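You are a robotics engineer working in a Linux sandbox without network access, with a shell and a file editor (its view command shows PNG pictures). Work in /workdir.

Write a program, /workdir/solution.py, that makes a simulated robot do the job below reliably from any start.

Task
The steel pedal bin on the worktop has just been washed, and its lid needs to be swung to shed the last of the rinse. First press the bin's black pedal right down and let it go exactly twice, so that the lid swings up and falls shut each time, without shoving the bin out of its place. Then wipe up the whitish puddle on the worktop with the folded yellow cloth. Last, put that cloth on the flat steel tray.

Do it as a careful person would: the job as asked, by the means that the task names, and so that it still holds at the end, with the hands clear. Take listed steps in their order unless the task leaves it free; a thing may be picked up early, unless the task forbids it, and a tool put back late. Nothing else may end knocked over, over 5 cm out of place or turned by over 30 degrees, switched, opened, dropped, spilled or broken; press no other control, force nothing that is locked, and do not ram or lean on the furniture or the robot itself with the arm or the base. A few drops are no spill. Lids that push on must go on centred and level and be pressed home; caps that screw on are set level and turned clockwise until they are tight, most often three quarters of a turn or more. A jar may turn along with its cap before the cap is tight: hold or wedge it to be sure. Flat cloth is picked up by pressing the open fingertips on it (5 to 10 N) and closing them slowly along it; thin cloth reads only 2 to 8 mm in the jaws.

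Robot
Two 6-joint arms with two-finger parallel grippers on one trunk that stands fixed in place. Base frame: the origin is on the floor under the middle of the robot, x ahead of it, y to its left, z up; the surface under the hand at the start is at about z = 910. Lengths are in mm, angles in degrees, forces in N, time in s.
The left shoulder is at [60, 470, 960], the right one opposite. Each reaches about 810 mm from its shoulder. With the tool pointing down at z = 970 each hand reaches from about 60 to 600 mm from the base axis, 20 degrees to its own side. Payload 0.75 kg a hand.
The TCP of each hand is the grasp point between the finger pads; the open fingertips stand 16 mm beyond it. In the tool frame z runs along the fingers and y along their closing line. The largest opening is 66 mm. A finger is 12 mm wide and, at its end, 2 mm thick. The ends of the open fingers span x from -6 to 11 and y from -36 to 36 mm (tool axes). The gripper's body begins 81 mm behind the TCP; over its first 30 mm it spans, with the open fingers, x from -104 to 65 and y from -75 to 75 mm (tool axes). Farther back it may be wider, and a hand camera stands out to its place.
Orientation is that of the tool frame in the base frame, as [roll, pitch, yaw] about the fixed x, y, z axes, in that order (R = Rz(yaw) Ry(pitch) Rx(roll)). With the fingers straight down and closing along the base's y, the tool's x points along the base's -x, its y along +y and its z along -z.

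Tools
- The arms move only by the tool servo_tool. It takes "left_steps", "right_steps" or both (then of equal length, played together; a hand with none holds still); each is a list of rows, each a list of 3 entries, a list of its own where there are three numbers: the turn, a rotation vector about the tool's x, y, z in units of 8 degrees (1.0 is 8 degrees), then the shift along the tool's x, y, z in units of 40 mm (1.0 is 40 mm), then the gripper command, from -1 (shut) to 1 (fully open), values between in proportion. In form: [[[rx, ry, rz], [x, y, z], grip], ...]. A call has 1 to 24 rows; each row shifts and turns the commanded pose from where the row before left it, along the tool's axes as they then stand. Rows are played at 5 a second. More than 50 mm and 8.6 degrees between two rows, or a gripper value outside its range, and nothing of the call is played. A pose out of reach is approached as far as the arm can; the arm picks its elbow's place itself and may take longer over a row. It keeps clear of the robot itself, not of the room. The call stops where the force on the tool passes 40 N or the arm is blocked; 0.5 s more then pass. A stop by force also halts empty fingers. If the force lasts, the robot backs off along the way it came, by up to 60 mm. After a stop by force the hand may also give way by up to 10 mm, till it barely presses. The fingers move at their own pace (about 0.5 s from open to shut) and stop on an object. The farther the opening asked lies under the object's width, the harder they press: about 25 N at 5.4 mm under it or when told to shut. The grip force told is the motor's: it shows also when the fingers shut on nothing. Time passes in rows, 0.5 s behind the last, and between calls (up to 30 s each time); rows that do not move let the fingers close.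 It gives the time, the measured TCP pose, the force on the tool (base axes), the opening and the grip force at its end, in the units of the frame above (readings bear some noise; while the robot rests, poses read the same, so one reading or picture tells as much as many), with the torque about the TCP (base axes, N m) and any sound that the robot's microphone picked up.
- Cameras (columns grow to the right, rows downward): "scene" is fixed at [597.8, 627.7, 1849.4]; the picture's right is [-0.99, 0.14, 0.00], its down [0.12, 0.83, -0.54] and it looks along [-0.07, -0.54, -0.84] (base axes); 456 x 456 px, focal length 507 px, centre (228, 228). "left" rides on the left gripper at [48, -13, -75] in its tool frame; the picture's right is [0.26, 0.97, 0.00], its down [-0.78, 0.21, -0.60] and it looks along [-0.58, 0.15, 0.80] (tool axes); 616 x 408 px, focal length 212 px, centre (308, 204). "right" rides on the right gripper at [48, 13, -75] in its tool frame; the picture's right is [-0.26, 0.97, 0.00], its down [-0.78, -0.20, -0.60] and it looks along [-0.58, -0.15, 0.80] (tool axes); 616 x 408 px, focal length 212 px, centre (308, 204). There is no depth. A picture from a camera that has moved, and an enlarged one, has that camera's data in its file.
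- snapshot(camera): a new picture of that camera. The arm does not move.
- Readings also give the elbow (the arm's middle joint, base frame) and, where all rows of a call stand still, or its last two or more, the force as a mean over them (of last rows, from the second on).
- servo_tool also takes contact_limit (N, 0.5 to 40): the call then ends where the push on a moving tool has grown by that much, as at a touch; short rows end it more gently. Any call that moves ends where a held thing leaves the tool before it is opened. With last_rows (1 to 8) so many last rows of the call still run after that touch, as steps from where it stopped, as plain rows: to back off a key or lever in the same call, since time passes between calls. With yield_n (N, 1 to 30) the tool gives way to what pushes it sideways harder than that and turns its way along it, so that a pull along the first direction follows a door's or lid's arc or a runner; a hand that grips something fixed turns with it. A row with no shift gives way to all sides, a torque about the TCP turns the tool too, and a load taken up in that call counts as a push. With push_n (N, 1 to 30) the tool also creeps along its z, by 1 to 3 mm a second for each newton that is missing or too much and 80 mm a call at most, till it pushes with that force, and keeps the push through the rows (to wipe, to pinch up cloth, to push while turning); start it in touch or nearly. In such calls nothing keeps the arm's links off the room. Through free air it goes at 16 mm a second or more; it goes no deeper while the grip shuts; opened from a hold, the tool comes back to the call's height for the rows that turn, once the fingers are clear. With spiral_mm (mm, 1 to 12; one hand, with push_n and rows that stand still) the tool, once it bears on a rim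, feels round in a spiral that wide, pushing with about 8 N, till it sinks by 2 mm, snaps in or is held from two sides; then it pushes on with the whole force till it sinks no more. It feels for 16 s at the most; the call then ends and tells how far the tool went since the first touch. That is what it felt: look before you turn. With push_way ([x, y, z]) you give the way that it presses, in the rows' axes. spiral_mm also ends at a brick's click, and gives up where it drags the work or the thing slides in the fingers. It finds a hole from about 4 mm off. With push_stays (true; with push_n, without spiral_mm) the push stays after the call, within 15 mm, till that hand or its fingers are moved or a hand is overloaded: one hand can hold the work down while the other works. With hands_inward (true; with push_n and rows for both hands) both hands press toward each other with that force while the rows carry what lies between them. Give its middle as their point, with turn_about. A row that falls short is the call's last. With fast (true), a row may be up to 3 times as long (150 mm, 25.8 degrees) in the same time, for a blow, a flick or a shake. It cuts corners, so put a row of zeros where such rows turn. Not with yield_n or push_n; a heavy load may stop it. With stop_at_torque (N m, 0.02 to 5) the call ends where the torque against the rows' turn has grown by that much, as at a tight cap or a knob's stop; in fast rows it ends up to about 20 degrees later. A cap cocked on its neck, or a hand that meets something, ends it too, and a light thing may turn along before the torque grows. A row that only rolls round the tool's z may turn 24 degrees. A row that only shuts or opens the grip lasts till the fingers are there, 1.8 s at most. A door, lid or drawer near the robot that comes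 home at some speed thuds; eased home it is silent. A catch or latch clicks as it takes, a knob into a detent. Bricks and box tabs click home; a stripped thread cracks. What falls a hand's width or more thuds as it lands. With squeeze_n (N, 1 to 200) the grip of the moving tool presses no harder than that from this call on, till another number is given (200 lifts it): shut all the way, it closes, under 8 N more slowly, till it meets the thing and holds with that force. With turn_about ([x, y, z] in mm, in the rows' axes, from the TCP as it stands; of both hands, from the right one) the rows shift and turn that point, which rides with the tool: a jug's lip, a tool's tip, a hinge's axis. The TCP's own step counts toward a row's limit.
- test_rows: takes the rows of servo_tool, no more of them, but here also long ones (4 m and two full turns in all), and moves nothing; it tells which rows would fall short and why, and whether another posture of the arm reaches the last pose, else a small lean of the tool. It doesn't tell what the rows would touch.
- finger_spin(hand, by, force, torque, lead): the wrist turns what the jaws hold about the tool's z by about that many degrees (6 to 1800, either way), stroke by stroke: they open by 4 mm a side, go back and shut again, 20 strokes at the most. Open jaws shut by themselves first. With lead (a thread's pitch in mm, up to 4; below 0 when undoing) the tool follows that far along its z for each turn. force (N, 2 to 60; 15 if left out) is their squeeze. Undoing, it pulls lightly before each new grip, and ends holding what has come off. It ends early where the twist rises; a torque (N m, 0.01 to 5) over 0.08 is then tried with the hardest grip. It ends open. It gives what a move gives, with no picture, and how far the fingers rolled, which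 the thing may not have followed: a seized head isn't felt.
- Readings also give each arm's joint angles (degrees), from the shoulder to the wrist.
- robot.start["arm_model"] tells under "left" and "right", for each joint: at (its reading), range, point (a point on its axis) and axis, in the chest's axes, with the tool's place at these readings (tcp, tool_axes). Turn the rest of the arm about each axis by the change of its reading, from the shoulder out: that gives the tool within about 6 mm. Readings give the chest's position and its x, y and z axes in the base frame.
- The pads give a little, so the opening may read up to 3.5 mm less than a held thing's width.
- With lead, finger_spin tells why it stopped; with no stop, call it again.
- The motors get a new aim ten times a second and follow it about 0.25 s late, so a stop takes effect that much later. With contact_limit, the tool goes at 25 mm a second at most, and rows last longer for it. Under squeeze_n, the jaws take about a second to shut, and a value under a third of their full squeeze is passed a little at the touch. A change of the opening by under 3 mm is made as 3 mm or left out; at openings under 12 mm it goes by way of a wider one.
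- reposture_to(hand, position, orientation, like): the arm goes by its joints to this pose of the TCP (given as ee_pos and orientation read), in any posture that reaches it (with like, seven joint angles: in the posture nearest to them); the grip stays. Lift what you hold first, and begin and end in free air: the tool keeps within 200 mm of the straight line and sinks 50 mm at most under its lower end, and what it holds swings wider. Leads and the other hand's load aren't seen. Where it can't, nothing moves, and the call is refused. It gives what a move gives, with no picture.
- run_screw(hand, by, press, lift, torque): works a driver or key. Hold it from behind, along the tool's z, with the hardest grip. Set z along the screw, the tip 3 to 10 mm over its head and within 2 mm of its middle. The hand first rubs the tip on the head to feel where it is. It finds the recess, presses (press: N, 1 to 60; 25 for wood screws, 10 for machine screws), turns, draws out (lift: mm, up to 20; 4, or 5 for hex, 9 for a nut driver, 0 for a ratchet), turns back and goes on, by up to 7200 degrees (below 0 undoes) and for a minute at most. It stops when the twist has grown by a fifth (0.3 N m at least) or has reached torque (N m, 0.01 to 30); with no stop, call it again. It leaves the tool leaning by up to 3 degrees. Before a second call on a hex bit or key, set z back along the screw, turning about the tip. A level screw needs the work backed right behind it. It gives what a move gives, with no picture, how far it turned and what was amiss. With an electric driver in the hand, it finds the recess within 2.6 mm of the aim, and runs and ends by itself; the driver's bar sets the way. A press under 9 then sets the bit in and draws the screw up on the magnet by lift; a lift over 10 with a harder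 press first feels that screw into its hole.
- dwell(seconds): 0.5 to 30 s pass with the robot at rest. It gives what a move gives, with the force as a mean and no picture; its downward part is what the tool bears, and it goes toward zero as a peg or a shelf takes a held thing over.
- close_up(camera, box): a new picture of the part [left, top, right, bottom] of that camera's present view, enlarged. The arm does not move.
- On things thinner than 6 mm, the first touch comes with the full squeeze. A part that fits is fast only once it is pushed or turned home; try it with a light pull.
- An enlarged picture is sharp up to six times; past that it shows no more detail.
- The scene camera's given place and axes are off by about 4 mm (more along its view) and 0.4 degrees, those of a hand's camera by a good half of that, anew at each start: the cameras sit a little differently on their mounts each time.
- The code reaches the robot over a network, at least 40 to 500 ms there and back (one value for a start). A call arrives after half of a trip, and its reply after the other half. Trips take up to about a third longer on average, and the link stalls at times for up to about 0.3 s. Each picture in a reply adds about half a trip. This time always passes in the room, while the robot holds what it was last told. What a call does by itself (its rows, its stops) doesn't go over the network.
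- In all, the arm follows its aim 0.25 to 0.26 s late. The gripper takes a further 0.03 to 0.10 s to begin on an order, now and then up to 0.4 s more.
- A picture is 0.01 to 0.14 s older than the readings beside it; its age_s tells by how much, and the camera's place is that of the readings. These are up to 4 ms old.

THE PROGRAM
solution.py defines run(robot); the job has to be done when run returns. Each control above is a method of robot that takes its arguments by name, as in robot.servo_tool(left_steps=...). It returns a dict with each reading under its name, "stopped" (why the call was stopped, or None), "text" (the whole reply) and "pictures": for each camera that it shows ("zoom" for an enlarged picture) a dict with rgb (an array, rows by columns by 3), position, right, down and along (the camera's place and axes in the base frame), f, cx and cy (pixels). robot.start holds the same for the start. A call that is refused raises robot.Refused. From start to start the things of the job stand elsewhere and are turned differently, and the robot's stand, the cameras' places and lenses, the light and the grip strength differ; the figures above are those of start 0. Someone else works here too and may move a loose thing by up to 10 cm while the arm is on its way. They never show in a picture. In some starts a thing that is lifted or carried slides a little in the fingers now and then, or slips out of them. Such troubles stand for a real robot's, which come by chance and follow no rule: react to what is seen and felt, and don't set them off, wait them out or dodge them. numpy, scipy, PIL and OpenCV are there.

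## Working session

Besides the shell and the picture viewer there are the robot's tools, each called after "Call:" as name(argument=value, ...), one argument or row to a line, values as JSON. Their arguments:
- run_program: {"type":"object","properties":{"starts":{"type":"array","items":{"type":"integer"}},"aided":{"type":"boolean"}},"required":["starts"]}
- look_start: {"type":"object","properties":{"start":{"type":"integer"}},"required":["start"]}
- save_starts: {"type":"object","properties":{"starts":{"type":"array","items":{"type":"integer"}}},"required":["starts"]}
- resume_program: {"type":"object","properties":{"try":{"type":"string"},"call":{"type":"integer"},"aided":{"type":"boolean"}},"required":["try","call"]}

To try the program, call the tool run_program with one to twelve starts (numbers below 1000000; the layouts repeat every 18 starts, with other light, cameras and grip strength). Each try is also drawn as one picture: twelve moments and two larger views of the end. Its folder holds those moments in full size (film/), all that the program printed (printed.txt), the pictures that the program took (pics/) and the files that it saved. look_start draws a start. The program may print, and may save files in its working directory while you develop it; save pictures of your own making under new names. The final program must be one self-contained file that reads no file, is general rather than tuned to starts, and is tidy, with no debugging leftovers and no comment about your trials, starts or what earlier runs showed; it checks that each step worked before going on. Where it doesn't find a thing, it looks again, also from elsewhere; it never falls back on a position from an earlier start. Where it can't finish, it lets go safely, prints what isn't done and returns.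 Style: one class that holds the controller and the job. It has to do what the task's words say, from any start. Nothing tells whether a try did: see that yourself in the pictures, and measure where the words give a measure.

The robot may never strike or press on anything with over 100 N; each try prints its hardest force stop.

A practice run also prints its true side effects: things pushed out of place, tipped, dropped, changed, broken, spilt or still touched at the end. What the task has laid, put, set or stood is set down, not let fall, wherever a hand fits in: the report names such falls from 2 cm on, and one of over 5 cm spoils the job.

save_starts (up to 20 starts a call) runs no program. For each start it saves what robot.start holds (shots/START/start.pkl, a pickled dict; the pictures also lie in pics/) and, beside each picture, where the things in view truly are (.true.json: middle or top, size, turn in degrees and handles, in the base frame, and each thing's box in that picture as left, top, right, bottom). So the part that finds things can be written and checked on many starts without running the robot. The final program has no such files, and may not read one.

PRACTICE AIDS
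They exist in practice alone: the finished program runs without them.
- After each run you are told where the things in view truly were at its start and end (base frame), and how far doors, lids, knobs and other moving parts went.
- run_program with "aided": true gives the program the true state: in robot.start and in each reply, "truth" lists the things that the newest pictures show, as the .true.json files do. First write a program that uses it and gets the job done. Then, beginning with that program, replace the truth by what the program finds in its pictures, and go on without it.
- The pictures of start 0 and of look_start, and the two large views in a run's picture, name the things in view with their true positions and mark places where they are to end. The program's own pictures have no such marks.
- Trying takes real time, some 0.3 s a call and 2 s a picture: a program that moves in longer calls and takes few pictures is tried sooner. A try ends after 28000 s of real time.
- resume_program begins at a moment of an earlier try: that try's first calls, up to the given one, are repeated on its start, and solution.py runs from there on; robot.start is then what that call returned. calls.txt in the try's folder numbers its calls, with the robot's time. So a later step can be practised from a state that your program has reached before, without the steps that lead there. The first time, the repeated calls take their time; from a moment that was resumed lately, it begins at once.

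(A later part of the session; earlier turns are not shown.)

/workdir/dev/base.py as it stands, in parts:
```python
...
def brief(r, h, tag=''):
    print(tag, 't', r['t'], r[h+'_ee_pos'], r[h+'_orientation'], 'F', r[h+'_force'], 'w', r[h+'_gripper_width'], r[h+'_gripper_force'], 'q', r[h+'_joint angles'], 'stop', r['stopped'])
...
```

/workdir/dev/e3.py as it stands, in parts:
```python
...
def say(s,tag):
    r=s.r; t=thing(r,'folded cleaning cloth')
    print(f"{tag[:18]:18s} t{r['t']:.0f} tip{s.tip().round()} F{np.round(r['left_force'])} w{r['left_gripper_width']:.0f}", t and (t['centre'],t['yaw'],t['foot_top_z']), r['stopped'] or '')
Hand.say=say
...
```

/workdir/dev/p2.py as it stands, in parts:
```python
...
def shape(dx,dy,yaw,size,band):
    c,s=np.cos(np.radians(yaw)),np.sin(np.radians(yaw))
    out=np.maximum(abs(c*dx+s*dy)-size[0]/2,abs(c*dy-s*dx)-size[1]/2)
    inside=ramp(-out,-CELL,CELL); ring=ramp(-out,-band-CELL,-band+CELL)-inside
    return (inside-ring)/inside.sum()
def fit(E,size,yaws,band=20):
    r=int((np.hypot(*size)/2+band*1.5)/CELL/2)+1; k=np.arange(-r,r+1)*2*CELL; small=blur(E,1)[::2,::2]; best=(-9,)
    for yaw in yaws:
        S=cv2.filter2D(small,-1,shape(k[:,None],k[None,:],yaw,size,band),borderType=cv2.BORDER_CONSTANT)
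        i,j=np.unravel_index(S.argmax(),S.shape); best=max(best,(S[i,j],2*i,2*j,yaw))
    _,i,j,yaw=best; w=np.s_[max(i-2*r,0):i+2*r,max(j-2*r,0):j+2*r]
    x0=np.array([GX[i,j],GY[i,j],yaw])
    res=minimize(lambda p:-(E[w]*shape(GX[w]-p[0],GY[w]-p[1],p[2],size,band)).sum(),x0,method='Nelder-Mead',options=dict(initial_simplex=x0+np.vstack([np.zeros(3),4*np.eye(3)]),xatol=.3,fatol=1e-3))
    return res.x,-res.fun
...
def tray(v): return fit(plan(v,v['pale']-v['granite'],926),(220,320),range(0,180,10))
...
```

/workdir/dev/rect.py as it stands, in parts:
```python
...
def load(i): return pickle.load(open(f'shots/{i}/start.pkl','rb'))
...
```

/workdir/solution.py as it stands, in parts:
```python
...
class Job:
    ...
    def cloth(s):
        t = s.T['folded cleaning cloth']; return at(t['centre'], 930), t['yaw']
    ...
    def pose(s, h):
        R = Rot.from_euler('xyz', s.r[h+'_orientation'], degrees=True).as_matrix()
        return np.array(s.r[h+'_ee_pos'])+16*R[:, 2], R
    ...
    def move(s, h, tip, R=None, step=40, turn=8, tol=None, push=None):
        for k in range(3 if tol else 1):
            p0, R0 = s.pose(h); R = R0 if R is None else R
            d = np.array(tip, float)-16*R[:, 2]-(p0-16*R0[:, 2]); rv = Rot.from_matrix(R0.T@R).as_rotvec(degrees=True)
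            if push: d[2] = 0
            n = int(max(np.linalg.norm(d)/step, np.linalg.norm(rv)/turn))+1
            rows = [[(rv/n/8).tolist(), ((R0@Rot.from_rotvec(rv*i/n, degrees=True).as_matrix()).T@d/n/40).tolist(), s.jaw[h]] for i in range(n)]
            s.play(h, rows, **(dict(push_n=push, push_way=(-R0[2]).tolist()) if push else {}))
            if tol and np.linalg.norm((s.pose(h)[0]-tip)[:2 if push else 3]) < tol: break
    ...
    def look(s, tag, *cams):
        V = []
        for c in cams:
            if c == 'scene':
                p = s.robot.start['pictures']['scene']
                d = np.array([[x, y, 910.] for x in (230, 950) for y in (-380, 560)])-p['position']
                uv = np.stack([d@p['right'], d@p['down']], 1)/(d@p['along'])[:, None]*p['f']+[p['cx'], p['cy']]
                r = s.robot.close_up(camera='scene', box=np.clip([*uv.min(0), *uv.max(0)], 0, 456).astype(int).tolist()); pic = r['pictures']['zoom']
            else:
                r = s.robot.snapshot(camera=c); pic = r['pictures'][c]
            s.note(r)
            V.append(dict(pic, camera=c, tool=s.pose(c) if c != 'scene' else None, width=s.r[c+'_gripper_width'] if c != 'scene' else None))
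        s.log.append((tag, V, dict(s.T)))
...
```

View /workdir/t.png

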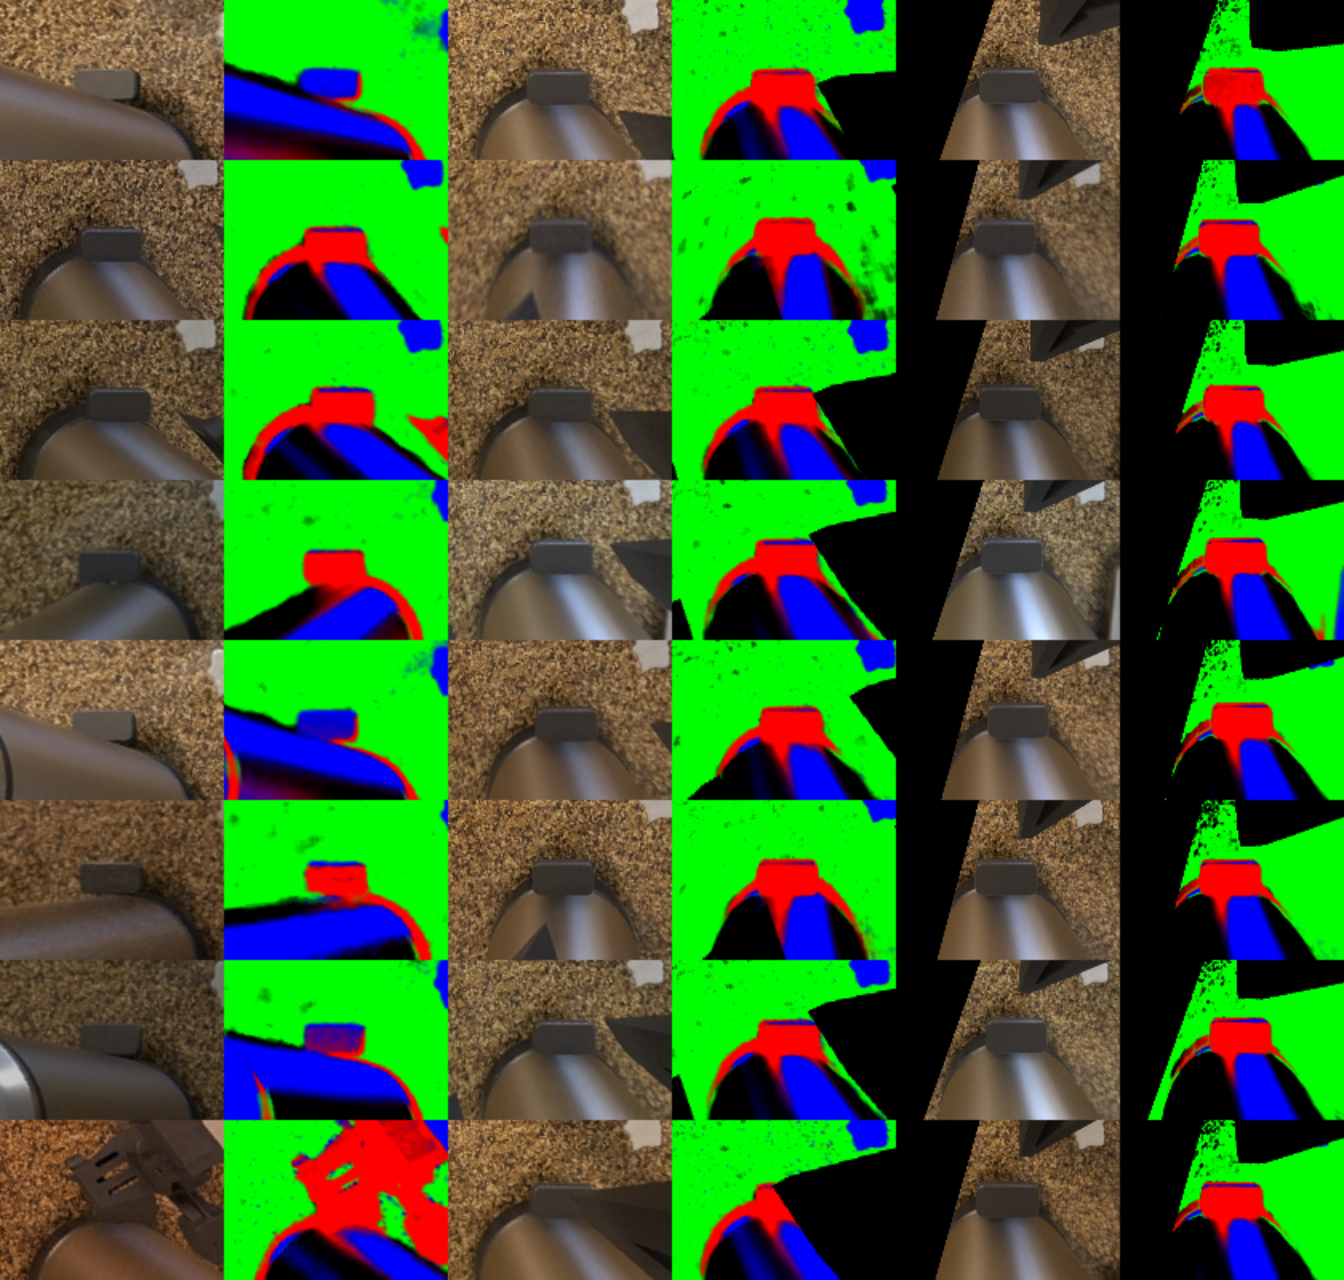

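```bash
cd /workdir && cat > dev/main.py <<'EOF'
"""Swing the pedal bin's lid twice, wipe up the puddle and lay the cloth on the tray.

Every picture is redrawn as a plan of the worktop. The hand cameras are matched to the scene
camera by the granite's grain, which also tells how far each arm's reading lies from the plan.
Places are those of the fingertips in that plan; lengths are in mm and angles in degrees.
"""
import cv2
import numpy as np
from scipy.optimize import minimize
from scipy.spatial.transform import Rotation

TOP = 910                       # height of the worktop
CELL = 2.5                      # size of a cell of the plan
PLAN_X, PLAN_Y = np.meshgrid(np.arange(100, 1100, CELL), np.arange(-550, 750, CELL), indexing='ij')

PEDAL_SIZE, PEDAL_TOP, BIN_BEHIND_PEDAL = (54, 92), 954, 150
CLOTH_SIZE, CLOTH_TOP = (162, 166), 930
TRAY_SIZE, TRAY_TOP = (220, 320), 928
OVERHANG = 34                   # of the cloth over the worktop's edge, to be taken by its faces

SHOULDER = {'left': np.array([60., 470., 960.]), 'right': np.array([60., -470., 960.])}
TIP, HAND, REACH = 16, 216, 578  # TCP to fingertip, wrist to fingertip, shoulder to wrist
FINGER = np.array([[-8, 31, 2], [13, 31, 2], [13, 39, 2], [26, 62, -56], [24, 110, -71],
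                   [-150, 300, -71], [-150, 29, -71], [-20, 29, -71]])  # open, from the tip
OPEN, SHUT = 1, -1
UP = np.array([0., 0., 1.])

RIGHT_SIDE = [(560, -190), (580, -20), (560, -360), (420, -190), (700, -100), (450, 100)]
LEFT_SIDE = [(430, 300), (470, 30), (720, 250), (420, 480), (500, -150), (700, 400), (330, 150)]


def unit(angle):
    return np.array([np.cos(np.radians(angle)), np.sin(np.radians(angle)), 0.])


def bearing(vector):
    return np.degrees(np.arctan2(vector[1], vector[0]))


def wrap(angle, period):
    return (angle + period / 2) % period - period / 2


def at(point, z):
    return np.array([point[0], point[1], z], float)


def apart(a, b):
    return np.hypot(a[0] - b[0], a[1] - b[1])


def frame(heading, lean, roll=0):
    """Tool axes with the fingers leaning from straight down toward a heading."""
    turn = Rotation.from_euler('ZYZ', [heading, -lean, roll], degrees=True)
    return turn.as_matrix() @ np.diag([-1., 1., -1.])


def ramp(value, low, high):
    return np.clip((value - low) / (high - low), 0, 1).astype(np.float32)


def blur(image, sigma):
    return cv2.GaussianBlur(image, (0, 0), sigma)


def grown(mask, margin):
    """A mask of the plan, wider by a margin all round."""
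    return cv2.distanceTransform((~mask).astype(np.uint8), cv2.DIST_L2, 3) <= margin / CELL


class Job:
    def __init__(self, robot):
        self.robot = robot
        self.reading = robot.start
        self.heard = set()
        self.jaws = {'left': OPEN, 'right': OPEN}
        self.offset = {'left': np.zeros(3), 'right': np.zeros(3)}  # arm's reading less the plan
        self.views = []
        self.grain = np.zeros(PLAN_X.shape, np.float32)
        self.grain_known = np.zeros(PLAN_X.shape, np.float32)
        self.edge_votes = np.zeros(len(PLAN_X))
        self.cloth = self.tray = None  # (middle, yaw), as last seen

    # ---------------------------------------------------------------- moving

    def pose(self, hand):
        """The fingertips' place in the plan and the tool's axes."""
        axes = Rotation.from_euler('xyz', self.reading[hand + '_orientation'], degrees=True).as_matrix()
        return np.array(self.reading[hand + '_ee_pos']) + TIP * axes[:, 2] - self.offset[hand], axes

    def tip(self, hand):
        return self.pose(hand)[0]

    def shoulder(self, hand):
        return SHOULDER[hand] - self.offset[hand]

    def within_reach(self, point, axes):
        """The point, drawn toward the left shoulder as far as the arm needs."""
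        back = -unit(bearing(point - self.shoulder('left')))
        while np.linalg.norm(point - HAND * axes[:, 2] - self.shoulder('left')) > REACH:
            point = point + 2 * back
        return point

    def note(self, reply):
        self.reading = reply
        self.heard |= {sound for sound in ('click', 'thud') if sound in reply['text']}

    def play(self, hand, rows, push=None):
        """Play rows, pressing down with a force if given; tell whether they ran to their end."""
        for first in range(0, len(rows), 24):
            options = {'push_n': push, 'push_way': (-self.pose(hand)[1][2]).tolist()} if push else {}
            self.note(self.robot.servo_tool(**{hand + '_steps': rows[first:first + 24]}, **options))
            if self.reading['stopped']:
                return False
        return True

    def hold(self, hand, rows, push=None):
        return self.play(hand, [[[0, 0, 0], [0, 0, 0], self.jaws[hand]]] * rows, push)

    def move(self, hand, goal, axes=None, step=40, turn=8, tolerance=None, push=None):
        """Go straight to a pose, with corrections if a tolerance is given; False on a stop."""
        axes = self.pose(hand)[1] if axes is None else axes
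        for _ in range(3):
            tip, now = self.pose(hand)
            shift = goal - tip - TIP * (axes - now)[:, 2]
            if push:
                shift[2] = 0
            spin = Rotation.from_matrix(now.T @ axes).as_rotvec(degrees=True)
            count = int(max(np.linalg.norm(shift) / step, np.linalg.norm(spin) / turn)) + 1
            rows = []
            for k in range(count):
                then = now @ Rotation.from_rotvec(spin * k / count, degrees=True).as_matrix()
                rows.append([(spin / count / 8).tolist(), (then.T @ shift / count / 40).tolist(), self.jaws[hand]])
            if not self.play(hand, rows, push):
                return False
            if tolerance is None or np.linalg.norm((self.tip(hand) - goal)[:2 if push else 3]) < tolerance:
                break
        return True

    def grip(self, hand, opening):
        self.jaws[hand] = opening
        self.hold(hand, 2)

    def rise(self, hand, z):
        if self.tip(hand)[2] < z:
            self.move(hand, at(self.tip(hand), z), step=25, tolerance=20)

    def aim(self, hand, point):
        """Raise the open hand to where its camera sees a place on the worktop."""
        shoulder = self.shoulder(hand)
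        distance, heading = apart(point, shoulder), bearing(at(point, 0) - shoulder)
        out = np.clip(distance - 60, 200, 420 if hand == 'left' else 300)
        axes = frame(heading, max(0, np.degrees(np.arctan2(distance - out + 20, 340)) - 15))
        self.rise(hand, 1020)
        self.jaws[hand] = OPEN
        self.move(hand, at(shoulder + out * unit(heading), 1350) + HAND * axes[:, 2], axes)

    # ---------------------------------------------------------------- seeing

    @staticmethod
    def pixels(view, points):
        rays = np.asarray(points, float) - view['position']
        depth = np.maximum(rays @ view['along'], 1)[..., None]
        return np.stack([rays @ view['right'], rays @ view['down']], -1) * view['f'] / depth + [view['cx'], view['cy']]

    def plan(self, view, layer, z=TOP):
        """A layer of a picture, redrawn from above as if all of it lay at one height."""
        spots = self.pixels(view, np.stack([PLAN_X, PLAN_Y, np.full(PLAN_X.shape, z)], -1))
        return cv2.remap(view[layer], (spots - .5).astype(np.float32), None, cv2.INTER_LINEAR)

    def look(self, *hands):
        """Take the scene camera's picture and those of the given open hands, hands first in the list."""
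        corners = [[x, y, TOP] for x in (220, 960) for y in (-400, 580)]
        whole = self.robot.start['pictures']['scene']
        spots = np.clip(self.pixels(whole, corners), 0, whole['rgb'].shape[1::-1]).astype(int)
        reply = self.robot.close_up(camera='scene', box=[*spots.min(0).tolist(), *spots.max(0).tolist()])
        scene = self.study(reply['pictures']['zoom'])
        grain, known = self.texture(scene)
        self.grain = np.where(known > self.grain_known, grain, self.grain)
        self.grain_known = np.maximum(known, self.grain_known)
        self.views = []
        for hand in hands:
            view = self.study(self.robot.snapshot(camera=hand)['pictures'][hand], hand)
            self.views.append(self.align(view, hand))
        self.views.append(scene)
        for view in self.views:
            self.vote_for_edge(view)

    def study(self, picture, hand=None):
        """Sort a picture's pixels by how they differ from the granite in that same picture."""
        rgb = picture['rgb'].astype(np.float32)
        view = dict(picture, seen=np.ones(rgb.shape[:2], np.float32))
        if hand:
            view['position'] = picture['position'] - self.offset[hand]
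            tip, axes = self.pose(hand)
            for side in (1, -1):
                outline = self.pixels(view, tip + (FINGER * [1, side, 1]) @ axes.T)
                cv2.fillPoly(view['seen'], [outline.round().astype(np.int32)], 0)
        colour, sharp = np.log(blur(rgb, 1) + 8), np.log(rgb.mean(2) + 8)
        speckle = np.clip(1000 * abs(blur(sharp, .6) - blur(sharp, 2)), 1, 255).astype(np.uint8)
        view.update(light=colour.mean(2), warmth=colour[..., 0] - colour[..., 2],
                    rough=cv2.medianBlur(speckle, 9).astype(np.float32))
        sample = (self.plan(view, 'seen') > .99) & (abs(PLAN_X - 585) < 265) & (abs(PLAN_Y - 50) < 450)
        if not sample.any():
            raise RuntimeError('a camera does not see the worktop')
        rough = self.plan(view, 'rough')
        sample &= rough >= np.median(rough[sample])
        for layer in ('light', 'warmth'):
            view[layer] -= np.median(self.plan(view, layer)[sample])
        seen, light, grey = view['seen'], view['light'], ramp(-view['warmth'], .12, .32)
        view['yellow'] = seen * ramp(view['warmth'], .25, .5) * ramp(light, -.5, -.2)
        view['pale'] = seen * grey * ramp(light, -.2, .05)
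        view['dark'] = seen * grey * ramp(-light, 0, .25)
        view['granite'] = (seen * (1 - grey) * (1 - view['yellow'])
                           * ramp(view['rough'] / np.median(rough[sample]), .3, .6))
        return view

    def texture(self, view):
        """The granite's grain in the plan, and where the view shows it."""
        light, known = self.plan(view, 'light'), self.plan(view, 'granite')
        return np.clip(blur(light, .6) - blur(light, 3), -.3, .3) * known, known

    def align(self, view, hand):
        """Correct a hand camera's pose by matching patches of grain with the scene camera's."""
        half, read = 14, view['position'] + self.offset[hand]
        lens = np.array([[view['f'], 0, view['cx']], [0, view['f'], view['cy']], [0, 0, 1]])
        for span in (28, 5):
            grain, known = self.texture(view)
            usable = cv2.blur(known * self.grain_known, (2 * half, 2 * half)) > .6
            usable &= apart((PLAN_X, PLAN_Y), read) < 1.5 * (read[2] - TOP) + 150
            wide = np.pad(self.grain, half + span)
            shown, true = [], []
            for i, j in np.argwhere(usable[24:-24:12, 24:-24:12]) * 12 + 24:
                match = cv2.matchTemplate(wide[i:i + 2 * (half + span) + 1, j:j + 2 * (half + span) + 1],
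                                          grain[i - half:i + half + 1, j - half:j + half + 1], cv2.TM_CCOEFF_NORMED)
                _, best, _, (column, row) = cv2.minMaxLoc(match)
                if best > .3:
                    shown.append([PLAN_X[i, j], PLAN_Y[i, j], TOP])
                    true.append([PLAN_X[i, j] + (row - span) * CELL, PLAN_Y[i, j] + (column - span) * CELL, TOP])
            if len(shown) < 15:
                break
            shown, true = np.array(shown), np.array(true)
            agree = np.flatnonzero(cv2.findHomography(shown[:, :2], true[:, :2], cv2.RANSAC, 4.)[1])
            if len(agree) < 15:
                break
            axes = np.stack([view['right'], view['down'], view['along']])
            _, turn, shift = cv2.solvePnP(true[agree], self.pixels(view, shown[agree]), lens, None,
                                          cv2.Rodrigues(axes)[0], (-axes @ view['position'])[:, None], True)
            axes = cv2.Rodrigues(turn)[0]
            position = -axes.T @ shift[:, 0]
            if np.linalg.norm(read - position) > 70:
                break
            view.update(right=axes[0], down=axes[1], along=axes[2], position=position)
            self.offset[hand] = at(read - position, 0)
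        return view

    def vote_for_edge(self, view):
        """The worktop's front edge is where the grain begins."""
        view['clear'] = view['seen'] * (1 - view['yellow'])
        clear = ~grown(self.plan(view, 'clear') < .9, 5) & (abs(PLAN_Y - 130) < 330)
        busy = np.minimum(abs(cv2.Sobel(self.plan(view, 'light'), -1, 1, 0, ksize=1)), .1)
        count = clear.sum(1)
        step = np.convolve((busy * clear).sum(1) / (count + 3), np.r_[np.ones(8), 0, -np.ones(8)] / 8, 'same')
        covered = np.convolve(count > 15, np.ones(17), 'same') == 17
        self.edge_votes += np.maximum(step, 0) ** 2 * covered * (abs(PLAN_X[:, 0] - 300) < 120)

    def edge(self):
        return PLAN_X[self.edge_votes.argmax(), 0]

    def fused(self, layer, z):
        return np.max([self.plan(view, layer, z) for view in self.views], 0)

    def evidence(self, own, z):
        """From 1 where a thing's colour shows to -1 where any camera sees bare granite."""
        bare = self.fused('granite', z)
        return own * (1 - bare) - bare

    @staticmethod
    def stencil(dx, dy, yaw, size):
        """Weights for a rectangle: plus inside it and minus in a band around it."""
        c, s, _ = unit(yaw)
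        inward = np.minimum(size[0] / 2 - abs(c * dx + s * dy), size[1] / 2 - abs(c * dy - s * dx))
        inside = ramp(inward, -CELL, CELL)
        return (2 * inside - ramp(inward + 20, -CELL, CELL)) / (size[0] * size[1] / CELL ** 2)

    def fit(self, evidence, size, yaws, allowed):
        """The rectangle that the evidence suits best: its middle, yaw and score."""
        radius = int((np.hypot(*size) / 2 + 30) / CELL / 2) + 1
        steps = np.arange(-radius, radius + 1) * 2 * CELL
        coarse = blur(evidence, 1)[::2, ::2]
        scores = np.array([cv2.filter2D(coarse, -1, self.stencil(steps[:, None], steps, yaw, size),
                                        borderType=cv2.BORDER_CONSTANT) for yaw in yaws])
        k, i, j = np.unravel_index(np.where(allowed[::2, ::2], scores, -9).argmax(), scores.shape)
        near = np.s_[2 * max(i - radius, 0):2 * (i + radius), 2 * max(j - radius, 0):2 * (j + radius)]
        guess = np.array([PLAN_X[2 * i, 0], PLAN_Y[0, 2 * j], yaws[k]])
        best = minimize(
            lambda p: -(evidence[near] * self.stencil(PLAN_X[near] - p[0], PLAN_Y[near] - p[1], p[2], size)).sum(),
            guess, method='Nelder-Mead',
            options={'initial_simplex': guess + 4 * np.eye(4, 3, -1), 'xatol': .3, 'fatol': 1e-3})
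        return at(best.x, TOP), best.x[2], -best.fun

    def see_pedal(self):
        """A dark plate with bare worktop before it and the bin right behind it."""
        z = PEDAL_TOP - 3
        bare = cv2.blur(self.fused('granite', z), (61, 61))
        behind = np.roll(bare, -int(BIN_BEHIND_PEDAL / CELL), 0)
        before = np.roll(bare, int(110 / CELL), 0)
        evidence = self.evidence(self.plan(self.views[0], 'dark', z), z)
        middle, yaw, score = self.fit(evidence, PEDAL_SIZE, [-15, 0, 15], (behind < .1) & (before > .3))
        return (middle, yaw) if score > 1.15 else None

    def see_cloth(self):
        z = CLOTH_TOP - 8
        middle, yaw, score = self.fit(self.evidence(self.fused('yellow', z), z), CLOTH_SIZE, range(0, 90, 10), PLAN_X > 0)
        if score < .6:
            return None
        self.cloth = middle, yaw
        return self.cloth

    def see_tray(self):
        """A large pale rectangle in the granite; once known, it is sought near its last place."""
        z = TRAY_TOP - 2
        allowed = apart((PLAN_X, PLAN_Y), self.tray[0]) < 130 if self.tray else PLAN_X > self.edge() + 80
        evidence = self.evidence(np.maximum(self.fused('pale', z), self.fused('yellow', z) / 2), z)
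        middle, yaw, score = self.fit(evidence, TRAY_SIZE, range(0, 180, 10), allowed)
        if score < (.8 if self.tray else 1.):
            return None
        self.tray = middle, yaw
        return self.tray

    def see_puddle(self):
        """A flat whitish patch with granite all round it: its middle and its mask in the plan."""
        pale = [self.plan(view, 'pale') for view in self.views]
        bare = self.plan(self.views[0], 'granite')
        _, labels, stats, _ = cv2.connectedComponentsWithStats((self.evidence(pale[0], TOP) > .5).astype(np.uint8))
        found, best = None, 0
        for k in np.flatnonzero(abs(stats[:, cv2.CC_STAT_AREA] * CELL ** 2 - 8000) < 7200):
            patch = labels == k
            border = bare[grown(patch, 18) & ~grown(patch, 6)].mean()
            score = border * sum(layer[patch].mean() for layer in pale)
            if border > .85 and score > best:
                found, best = (np.array([PLAN_X[patch].mean(), PLAN_Y[patch].mean(), TOP]), patch), score
        return found

    def search(self, name, see, hand, places):
        """Look at one place after another till the thing is seen, and seen again from before it."""
        found = see()
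        for place in [None, *places]:
            if place:
                self.aim(hand, place)
                self.look(hand)
                found = see()
            if found:
                self.aim(hand, found[0])
                self.look(hand)
                again = see()
                if again and apart(again[0], found[0]) < 120:
                    return again
        raise RuntimeError(f'the {name} was not found')

    def find_cloth(self):
        return self.search('cloth', self.see_cloth, 'left', LEFT_SIDE)

    # ---------------------------------------------------------------- the pedal

    def swing_lid(self):
        self.move('right', np.array([280., -520., 1140.]), frame(0, 10))
        swings, pedal = 0, None
        for _ in range(5):
            if pedal is None:
                pedal, axes = self.face_pedal()
            if self.tread(pedal, axes):
                swings += 1
            else:
                pedal = None
            if swings == 2 or pedal is None:
                self.move('right', self.tip('right') - 160 * axes[:, 2])
            if swings == 2:
                return
        raise RuntimeError(f'the pedal went down {swings} times')

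    def face_pedal(self):
        """Bring the right hand before the pedal; give the place to press and the tool's axes."""
        for place in RIGHT_SIDE:
            self.aim('right', place)
            self.look('right')
            found = self.see_pedal()
            for _ in range(3):
                if not found:
                    break
                middle, yaw = found
                axes = frame(yaw, 45, 90)
                self.move('right', at(middle, PEDAL_TOP) - 110 * axes[:, 2], axes)
                self.look('right')
                found = self.see_pedal()
                if found and apart(found[0], middle) < 30:
                    return at(found[0] - 3 * unit(yaw), PEDAL_TOP), axes
        raise RuntimeError('the pedal was not found')

    def tread(self, pedal, axes):
        """Press the pedal to its stop and let it go; tell whether it went down and the lid fell."""
        self.jaws['right'] = SHUT
        self.move('right', pedal + 20 * UP, axes, step=25, tolerance=6)
        self.heard.clear()
        asked = 0
        for _ in range(14):
            tip = self.tip('right')
            down = 15 if tip[2] > PEDAL_TOP - 9 else 8
            asked += down
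            free = self.move('right', at((tip + pedal) / 2, tip[2] - down), axes, step=8)
            if not free or (tip[2] < PEDAL_TOP - 12 and tip[2] - self.tip('right')[2] < 1.5):
                break
        bottom = self.tip('right')[2]
        self.move('right', self.tip('right') + (asked + 15) * UP, step=25)
        self.rise('right', PEDAL_TOP + 15)
        self.note(self.robot.dwell(seconds=2))
        return 'click' in self.heard or ('thud' in self.heard and bottom < PEDAL_TOP - 18)

    # ---------------------------------------------------------------- the wiping

    def leaning(self, point, heading):
        """Axes for pressing at a place: the farther out it lies, the more the fingers lean."""
        beyond = np.clip((apart(point, self.shoulder('left')) - 520) / HAND, 0, 1)
        return frame(heading, np.clip(np.degrees(np.arcsin(beyond)), 12, 52), -90)

    def press_cloth(self, heading):
        """Set the shut left fingers on the cloth's middle; give where they lie from it."""
        for _ in range(5):
            middle = self.cloth[0]
            axes = self.leaning(middle, heading)
            self.rise('left', 1010)
            self.jaws['left'] = OPEN
            self.move('left', self.within_reach(at(middle, CLOTH_TOP), axes) - 110 * axes[:, 2], axes)
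            self.look('left')
            if not self.see_cloth():
                self.find_cloth()
            if apart(self.cloth[0], middle) > 30:
                continue
            self.jaws['left'] = SHUT
            self.move('left', self.within_reach(at(self.cloth[0], CLOTH_TOP + 20), axes), axes, step=25, tolerance=8)
            for _ in range(6):
                before = self.tip('left')[2]
                self.hold('left', 5, push=8)
                if before < CLOTH_TOP + 11 and before - self.tip('left')[2] < 1:
                    break
            if self.tip('left')[2] > TOP + 8:
                return at(self.tip('left') - self.cloth[0], 0)
        raise RuntimeError('the fingers did not get onto the cloth')

    def drag(self, goal, heading, tolerance=None):
        """Slide the pressed cloth along the worktop."""
        axes = self.leaning(goal, heading)
        goal = self.within_reach(at(goal, CLOTH_TOP), axes)
        self.move('left', goal, axes, step=13, turn=3, tolerance=tolerance, push=7)

    def lane(self, x):
        """The nearest line along the worktop on which the cloth passes before the tray."""
        middle, yaw = self.tray
        tray_front = middle[0] - abs(unit(yaw)[:2]) @ TRAY_SIZE / 2
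        return max(min(x, tray_front - 120), self.edge() + 70)

    def wipe_puddle(self):
        self.aim('right', (640, 200))
        self.look('right')
        self.search('tray', self.see_tray, 'left', LEFT_SIDE)
        middle, patch = self.search('puddle', self.see_puddle, 'left', LEFT_SIDE)
        area = grown(patch, 15)
        self.find_cloth()
        for _ in range(4):
            heading = bearing(middle - self.shoulder('left'))
            out = unit(heading)
            held = self.press_cloth(heading)
            start, near = self.tip('left'), middle + held - 70 * out
            self.drag((self.lane((start[0] + near[0]) / 2), (start[1] + near[1]) / 2), heading)
            self.drag(near, heading)
            for _ in range(5):
                self.drag(middle + held + 15 * out, heading)
                self.drag(near, heading)
            self.drag((self.lane(self.edge() + 110), max(middle[1] + 190, 170)), heading)
            left = self.leftover(middle, area)
            if not self.see_cloth():
                self.find_cloth()
            if left.sum() * CELL ** 2 < 50:
                return
            middle = np.array([PLAN_X[left].mean(), PLAN_Y[left].mean(), TOP])
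        raise RuntimeError('some of the puddle stays')

    def leftover(self, middle, area):
        """The part of the area that no view shows as bare granite, from two places if need be."""
        bare = np.zeros(PLAN_X.shape, np.float32)
        for aside in ((-50, 60, 0), (20, -60, 0)):
            self.aim('left', middle + aside)
            self.look('left', 'right')
            bare = np.maximum(bare, self.fused('granite', TOP))
            left = area & (blur(bare, 1) < .5)
            if not left.any():
                break
        return left

    # ---------------------------------------------------------------- onto the tray

    def bring_to_edge(self):
        """Slide the cloth, turned square, until a strip of it stands out over the front edge."""
        for attempt in range(6):
            middle, yaw = self.cloth
            x = self.edge() + CLOTH_SIZE[1] / 2 - OVERHANG
            twist = -wrap(yaw, 90)
            if abs(twist) < 10 + attempt and abs(middle[0] - x) < 8 and 60 < middle[1] < 210:
                return
            heading = -50 - twist / 2
            held = self.press_cloth(heading)
            goal = np.array([x, 170 if abs(middle[1] - 100) < 35 else 100, TOP])
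            self.drag(goal + held, heading - wrap(self.cloth[1], 90), tolerance=5)
            self.aim('left', goal)
            self.look('left')
            if not self.see_cloth():
                self.find_cloth()
        raise RuntimeError('the cloth could not be brought to the edge')

    def holding(self):
        return self.jaws['left'] == SHUT and self.reading['left_gripper_width'] > 6

    def pick_up(self):
        """Take the overhanging strip by its faces and lift it inward; tell whether it is held."""
        middle, yaw = self.cloth
        heading = wrap(yaw, 90)
        inward, axes = unit(heading), frame(heading, 65, -90)
        hem = at(middle - inward * (middle[0] - self.edge() + 6) / inward[0], CLOTH_TOP - 4)
        self.move('left', hem - 60 * inward + 90 * UP, axes)
        self.move('left', hem - 60 * inward + 10 * UP, axes, tolerance=6)
        self.move('left', hem, axes, step=15, tolerance=3)
        self.grip('left', SHUT)
        if not self.holding():
            self.grip('left', OPEN)
            self.move('left', hem - 60 * inward + 10 * UP, axes)
            return False
        self.move('left', hem + 35 * inward + 40 * UP, axes, step=12)
        if self.holding():
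            self.move('left', hem + 130 * inward + 165 * UP, frame(heading, 50, -90), step=18)
        return self.holding()

    def laying_line(self):
        """The heading in which to lay the cloth, and where its held hem starts to sink."""
        middle, yaw = self.tray
        radial = bearing(middle - self.shoulder('left'))
        heading = radial + np.clip(wrap(yaw - radial, 90), -25, 25)
        return heading, self.within_reach(at(middle + 64 * unit(heading), TOP + 152), frame(heading, 70, -90))

    def lay_down(self):
        """Let the hanging cloth touch the tray, draw it out flat and let go of it there."""
        heading, above = self.laying_line()
        self.move('left', above - 150 * unit(heading) + 28 * UP, frame(heading, 50, -90), step=25)
        self.look('right')
        self.see_tray()
        heading, above = self.laying_line()
        out, low = unit(heading), frame(heading, 50, -90)
        end = at(above - 113 * out, TOP + 48)
        path = [(above + 13 * UP, frame(heading, 70, -90), 20, 12)]
        path += [(above + (end - above) * part, frame(heading, 70 - 20 * part, -90), 12, None)
                 for part in np.linspace(0, 1, 6)]
        path += [(self.within_reach(at(self.tray[0] - 49 * out, TOP + 42), low), low, 10, 6)]
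        for goal, axes, step, tolerance in path:
            if not self.holding():
                return
            self.move('left', goal, axes, step=step, tolerance=tolerance)
        self.grip('left', .1)
        self.move('left', self.tip('left') - 70 * low[:, 2], step=12)
        self.rise('left', 1080)

    def off_tray(self):
        """How far the cloth's middle lies outside the part of the tray that holds all of it."""
        middle, yaw = self.tray
        off = self.cloth[0] - middle
        room = (np.array(TRAY_SIZE) - CLOTH_SIZE[1]) / 2
        return np.max(np.abs([off @ unit(yaw), off @ unit(yaw + 90)]) - room)

    def put_on_tray(self):
        for _ in range(5):
            self.bring_to_edge()
            if self.pick_up():
                self.lay_down()
                self.aim('left', self.tray[0])
            else:
                self.aim('left', self.cloth[0])
            self.look('left', 'right')
            self.see_tray()
            if not self.see_cloth():
                self.find_cloth()
            if self.off_tray() < 15:
                return
        raise RuntimeError('the cloth does not lie on the tray')

    # ---------------------------------------------------------------- the job

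    def let_go(self):
        """Set down whatever is held and raise both hands."""
        if self.holding():
            self.move('left', at(self.tip('left'), TOP + 45), step=15)
            self.grip('left', OPEN)
        for hand in ('left', 'right'):
            self.rise(hand, 1080)

    def run(self):
        steps = [("swing the bin's lid twice", self.swing_lid),
                 ('wipe up the puddle', self.wipe_puddle),
                 ('put the cloth on the tray', self.put_on_tray)]
        for k, (_, step) in enumerate(steps):
            try:
                step()
            except (RuntimeError, self.robot.Refused) as trouble:
                print(f'Not done, as {trouble}: ' + '; '.join(name for name, _ in steps[k:]))
                self.let_go()
                return
        print('Done: the lid swung twice, the puddle is wiped up and the cloth lies on the tray.')


def run(robot):
    Job(robot).run()
EOF
cat > dev/footer.py <<'EOF'


import pickle, traceback
np.set_printoptions(suppress=True, linewidth=200)
class Dbg(Job):
    def __init__(s, robot):
        super().__init__(robot); s.log = []; s.lines = []; s.brief = []
    def say(s, *a): s.lines.append(f"t{s.reading['t']:.0f} " + ' '.join(map(str, a)))
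    def look(s, *h):
        super().look(*h)
        s.log.append(dict(n=len(s.log), views=[{k: v[k] for k in ('rgb', 'position', 'right', 'down', 'along', 'f', 'cx', 'cy')} for v in s.views], hands=h, poses=[s.pose(x) for x in h]))
        s.say('look', len(s.log)-1, h, [s.offset[x][:2].round() for x in h], 'edge', s.edge())
    def fit(s, e, size, *a):
        r = super().fit(e, size, *a); s.say('  fit', size, r[0][:2].round(), round(r[1]), round(r[2], 2)); return r
    def play(s, hand, rows, push=None):
        ok = super().play(hand, rows, push)
        s.say('    play', hand, len(rows), push, s.tip(hand).round(), 'F', np.round(s.reading[hand+'_force']), 'w', s.reading[hand+'_gripper_width'], s.heard, s.reading['stopped'] or '')
        if not ok: s.brief.append('STOP:'+str(s.reading['stopped'])[:60])
        return ok
def _wrap(name, show):
    def f(s, *a, **k):
        s.say('>', name); r = getattr(Job, name)(s, *a, **k); t = show(s, r); s.say('<', name, t)
        if t: s.brief.append(t)
        return r
    setattr(Dbg, name, f)
_wrap('tread', lambda s, r: 'tread:'+''.join(sorted(x[0] for x in s.heard)))
_wrap('see_puddle', lambda s, r: s.say('  puddle', r and (r[0].round(), r[1].sum()*6.25)))
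_wrap('press_cloth', lambda s, r: f"press{s.tip('left')[2]:.0f}")
_wrap('leftover', lambda s, r: f'left{r.sum()*6.25:.0f}')
_wrap('bring_to_edge', lambda s, r: f"over{s.edge()+83-s.cloth[0][0]:.0f}/{wrap(s.cloth[1], 90):.0f}")
_wrap('pick_up', lambda s, r: f"w{s.reading['left_gripper_width']:.0f}")
_wrap('lay_down', lambda s, r: '')
_wrap('off_tray', lambda s, r: f'off{r:.0f}')
def run(robot):
    j = Dbg(robot)
    try: j.run()
    finally:
        print(*j.brief, f"looks{len(j.log)} t{j.reading['t']:.0f}")
        pickle.dump(j.log, open('looks.pkl', 'wb')); open('log.txt', 'w').write('\n'.join(j.lines))
EOF
cat dev/main.py dev/footer.py > solution.py && python -c "import solution"
```

```text
(no output)
```

Call:
run_program(
  starts=[100],
)

```text
start 100: the program ran to its end; ended at 189 s after 133 calls; force stops 0; side effects: none; picture: runs/019_start100/film.png
truly, at the start (base frame, mm): pedal middle [550.0, -150.0, 949.0], turned to -0.0 degrees (shut 0.0, open 6.0); folded cleaning cloth middle [354.0, 327.0, 920.0], turned 56.0 degrees; steel serving tray middle [766.0, 241.0, 919.0], turned -5.0 degrees; microwave door middle [527.0, -914.0, 1064.0], turned to 0.0 degrees (shut 0.0, open 100.0); cutlery drawer middle [553.0, -776.0, 757.0], slid to 0.0 (shut 0.0, open 360.0)
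truly, at the end (base frame, mm): pedal middle [550.0, -150.0, 949.0], turned to -0.0 degrees (shut 0.0, open 6.0); folded cleaning cloth middle [772.0, 247.0, 924.0], turned -5.0 degrees; steel serving tray middle [766.0, 241.0, 919.0], turned -5.0 degrees; rubbing alcohol bottle cap middle [813.0, 460.0, 1103.0], turned -95.0 degrees; pedal bin lid middle [699.0, -150.0, 1273.0], turned to -0.0 degrees (shut 0.0, open 94.0); rubbing alcohol bottle middle [813.0, 460.0, 1009.0], turned -95.0 degrees; pedal bin middle [700.0, -150.0, 1082.0], turned -90.0 degrees
truly, parts that move: pedal turns from 0 (shut) to 6 (open) degrees: -0 at the start, -0 to 6.5 on the way, -0 at the end; microwave door turns from 0 (shut) to 100 (open) degrees: 0 at the start, 0 to 0 on the way, 0 at the end; cutlery drawer slides from 0 (shut) to 360 (open) mm: 0 at the start, 0 to 0 on the way, 0 at the end; pedal bin lid turns from 0 (shut) to 94 (open) degrees: -0 at the start, -0 to 40.4 on the way, -0 at the end; gadget drawer slides from 0 (shut) to 360 (open) mm: 0 at the start, 0 to 0 on the way, 0 at the end; towel drawer slides from 0 (shut) to 360 (open) mm: 0 at the start, 0 to 0 on the way, 0 at the end
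Done: the lid swung twice, the puddle is wiped up and the cloth lies on the tray.
tread:ct tread:ct press930 left0 press929 press929 over32/3 w21 off-20 looks17 t188
```

View /workdir/runs/019_start100/film.png

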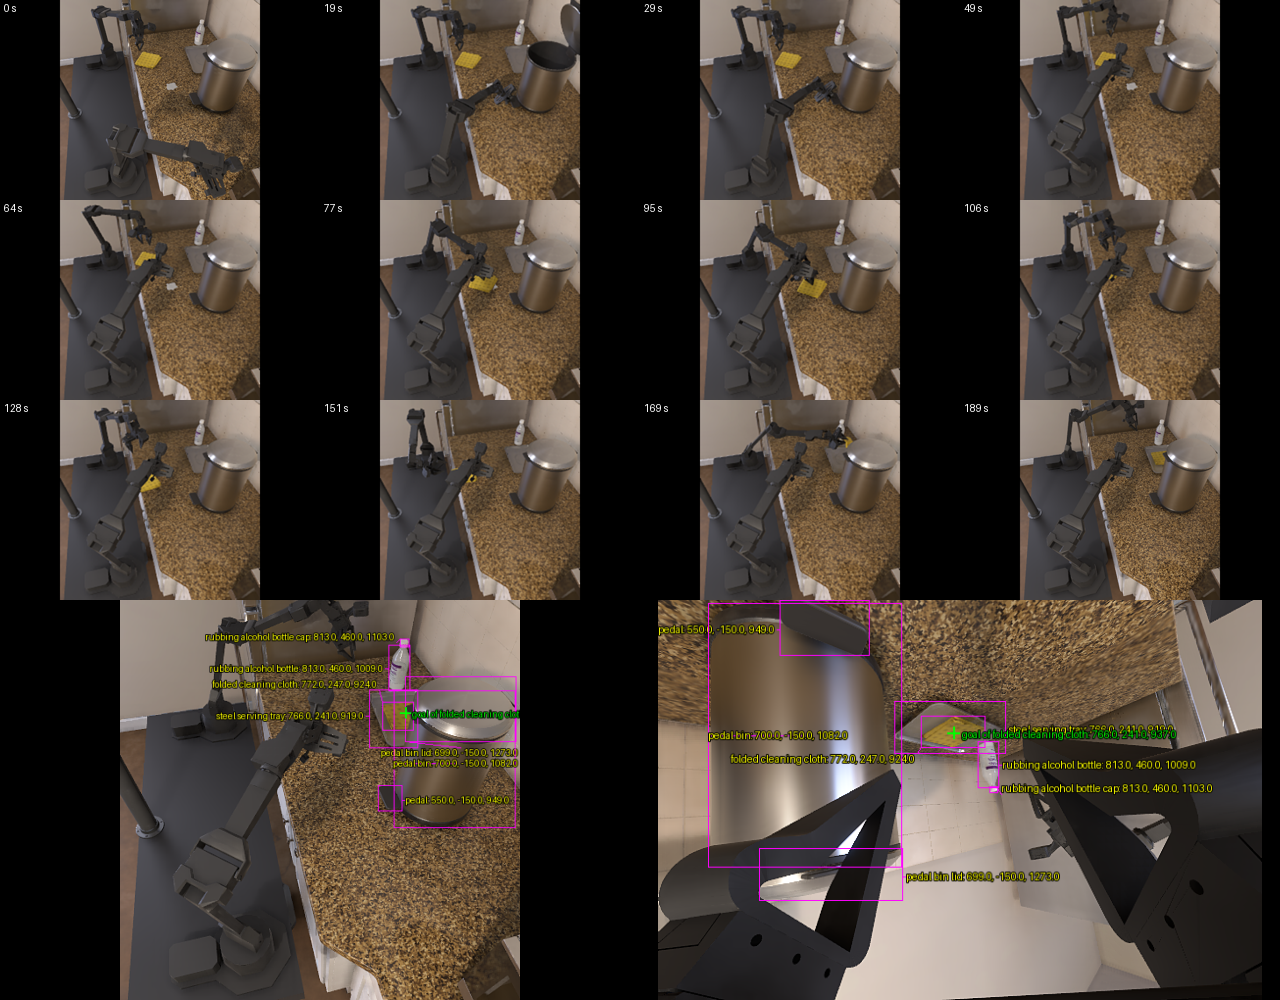

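```bash
cd /workdir && ls runs/019_start100 && grep -v "    play" runs/019_start100/log.txt | cut -c1-120 | paste -sd'|' | sed 's/array//g' | head -c 5000; grep "play right" runs/019_start100/log.txt | head -30
```

```text
calls.txt
film
film.png
log.txt
looks.pkl
pics
printed.txt
solution.py
t4 look 0 ('right',) [([2., 5.])] edge 240.0|t4   fit (54, 92) [ 551. -153.] 3 1.25|t7 look 1 ('right',) [([2., 7.])] edge 240.0|t7   fit (54, 92) [ 550. -151.] 1 1.59|t7 > tread|t24 < tread tread:ct|t24 > tread|t38 < tread tread:ct|t42 look 2 ('right',) [([1., 6.])] edge 240.0|t42   fit (220, 320) [765. 239.] 174 1.05|t46 look 3 ('left',) [([4., 3.])] edge 240.0|t46   fit (220, 320) [766. 241.] -4 1.1|t46 > see_puddle|t46   puddle None|t46 < see_puddle None|t49 look 4 ('left',) [([3., 4.])] edge 240.0|t49 > see_puddle|t49   puddle None|t49 < see_puddle None|t52 look 5 ('left',) [([4., 2.])] edge 240.0|t52 > see_puddle|t52   puddle (([451.,  19., 910.]), np.float64(4037.5))|t52 < see_puddle None|t54 look 6 ('left',) [([4., 2.])] edge 240.0|t54 > see_puddle|t54   puddle (([450.,  18., 910.]), np.float64(4037.5))|t54 < see_puddle None|t54   fit (162, 166) [355. 314.] 56 0.52|t57 look 7 ('left',) [([3., 3.])] edge 240.0|t57   fit (162, 166) [357. 322.] 59 1.11|t59 look 8 ('left',) [([ 4., -0.])] edge 240.0|t59   fit (162, 166) [358. 323.] 58 1.0|t59 > press_cloth|t64 look 9 ('left',) [([-3., -0.])] edge 240.0|t64   fit (162, 166) [355. 327.] 52 1.01|t72 < press_cloth press930|t100 > leftover|t105 look 10 ('left', 'right') [([4., 2.]), ([1., 7.])] edge 240.0|t105 < leftover left0|t105   fit (162, 166) [342. 207.] 44 0.94|t105 > bring_to_edge|t105 > press_cloth|t109 look 11 ('left',) [([-2.,  2.])] edge 240.0|t109   fit (162, 166) [343. 210.] 45 0.94|t117 < press_cloth press929|t128 look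 12 ('left',) [([2., 2.])] edge 240.0|t128   fit (162, 166) [294.  97.] 15 0.95|t128 > press_cloth|t132 look 13 ('left',) [([-2.,  3.])] edge 240.0|t132   fit (162, 166) [294.  96.] 17 0.76|t140 < press_cloth press929|t148 look 14 ('left',) [([3., 1.])] edge 240.0|t148   fit (162, 166) [291. 168.] 3 0.93|t148 < bring_to_edge over32/3|t148 > pick_up|t162 < pick_up w21|t162 > lay_down|t165 look 15 ('right',) [([1., 8.])] edge 240.0|t165   fit (220, 320) [764. 236.] 175 0.98|t185 < lay_down |t188 look 16 ('left', 'right') [([6., 3.]), ([1., 7.])] edge 240.0|t188   fit (220, 320) [774. 239.] -4 0.81|t188   fit (162, 166) [768. 253.] -5 0.83|t188 > off_tray|t188 < off_tray off-20
t2     play right 5 None [ 286. -521. 1139.] F [10. -4.  9.] w 66.0 set() 
t4     play right 7 None [ 396. -278. 1156.] F [-11.  -8. -10.] w 66.0 set() 
t7     play right 9 None [ 476. -154. 1040.] F [-0.  0.  4.] w 66.0 set() 
t10     play right 4 None [ 543. -155.  964.] F [-13. -12.  -1.] w 0.0 set() 
t11     play right 1 None [ 549. -149.  975.] F [-14. -13.  -2.] w 0.0 set() 
t12     play right 2 None [ 551. -147.  966.] F [2. 3. 7.] w 0.0 set() 
t13     play right 2 None [ 549. -148.  957.] F [ 2.  5. 11.] w 0.0 set() 
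t14     play right 2 None [ 551. -148.  956.] F [ 4.  7. 16.] w 0.0 set() 
t15     play right 2 None [ 550. -148.  953.] F [-3. -2. 18.] w 0.0 set() 
t16     play right 2 None [ 550. -148.  944.] F [ 3.  4. 19.] w 0.0 set() 
t17     play right 2 None [ 548. -149.  929.] F [10. 10. 18.] w 0.0 {'click'} 
t19     play right 2 None [ 549. -149.  929.] F [ 8. 11. 27.] w 0.0 {'click'} 
t20     play right 5 None [ 544. -153.  966.] F [-0.  2. -9.] w 0.0 {'click'} 
t21     play right 1 None [ 544. -153.  970.] F [-0. -2. -9.] w 0.0 {'click', 'thud'} 
t25     play right 1 None [ 549. -151.  977.] F [16. 16.  0.] w 0.0 {'click', 'thud'} 
t26     play right 2 None [ 548. -152.  969.] F [12. 13.  1.] w 0.0 set() 
t27     play right 2 None [ 548. -152.  968.] F [4. 4. 5.] w 0.0 set() 
t28     play right 2 None [ 549. -152.  958.] F [2. 3. 6.] w 0.0 set() 
t29     play right 2 None [ 550. -151.  957.] F [ 2.  3. 13.] w 0.0 set() 
t30     play right 2 None [ 550. -151.  955.] F [-8. -5. 18.] w 0.0 set() 
t31     play right 2 None [ 550. -151.  947.] F [-2. -3. 19.] w 0.0 set() 
t32     play right 2 None [ 551. -150.  929.] F [ 8.  8. 22.] w 0.0 {'click'} 
t34     play right 2 None [ 551. -150.  929.] F [13. 11. 28.] w 0.0 {'click'} 
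t36     play right 6 None [ 546. -151.  988.] F [ 0. -0. -9.] w 0.0 {'click'} 
t40     play right 4 None [ 434. -154. 1107.] F [ 6.  6. -2.] w 0.0 {'click', 'thud'} 
t42     play right 9 None [ 354. -138. 1203.] F [10. 12. 11.] w 65.7 {'click', 'thud'} 
```

```bash
cd /workdir && python - <<'EOF'
s=open('dev/footer.py').read()
a=s.index("    def look(s, *h):"); b=s.index("        s.say('look'")
s=s[:a]+"""    def study(s, picture, hand=None):
        s.log[-1]['pics'][hand or 'scene'] = picture
        return super().study(picture, hand)
    def look(s, *h):
        s.log.append(dict(hands=h, pics={}, reading={k: v for k, v in s.reading.items() if k not in ('pictures', 'truth')}, by=[f.name for f in traceback.extract_stack()][-4:-1]))
        super().look(*h)
"""+s[b:]
s=s.replace("pickle.dump(j.log,","pickle.dump((robot.start['pictures']['scene'], j.log),")
open('dev/footer.py','w').write(s)
EOF
cat > dev/rp.py <<'EOF'
import sys,pickle,glob; sys.path.insert(0,'dev')
from main import *
np.set_printoptions(suppress=True, linewidth=200, precision=2)
class Fake:
    def __init__(s,whole): s.start={'pictures':{'scene':whole}}
    def close_up(s,**k): return {'pictures':{'zoom':s.cur['pics']['scene']}}
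    def snapshot(s,camera): return {'pictures':{camera:s.cur['pics'][camera]}}
def replay(d,cls=Job):
    whole,L=pickle.load(open(d+'/looks.pkl','rb')); f=Fake(whole); j=cls(f)
    for n,l in enumerate(L):
        f.cur=l; j.reading=l['reading']; j.look(*l['hands']); yield n,l,j
def rundir(k): return sorted(glob.glob(f'runs/*_start{k}'))[-1]
def ev(E): return (np.stack([np.clip(E,0,1),np.clip(-E,0,1)*.6,E*0],-1)*255).astype(np.uint8)
EOF
cat dev/main.py dev/footer.py > solution.py && python -c "import solution"
```

```text
(no output)
```

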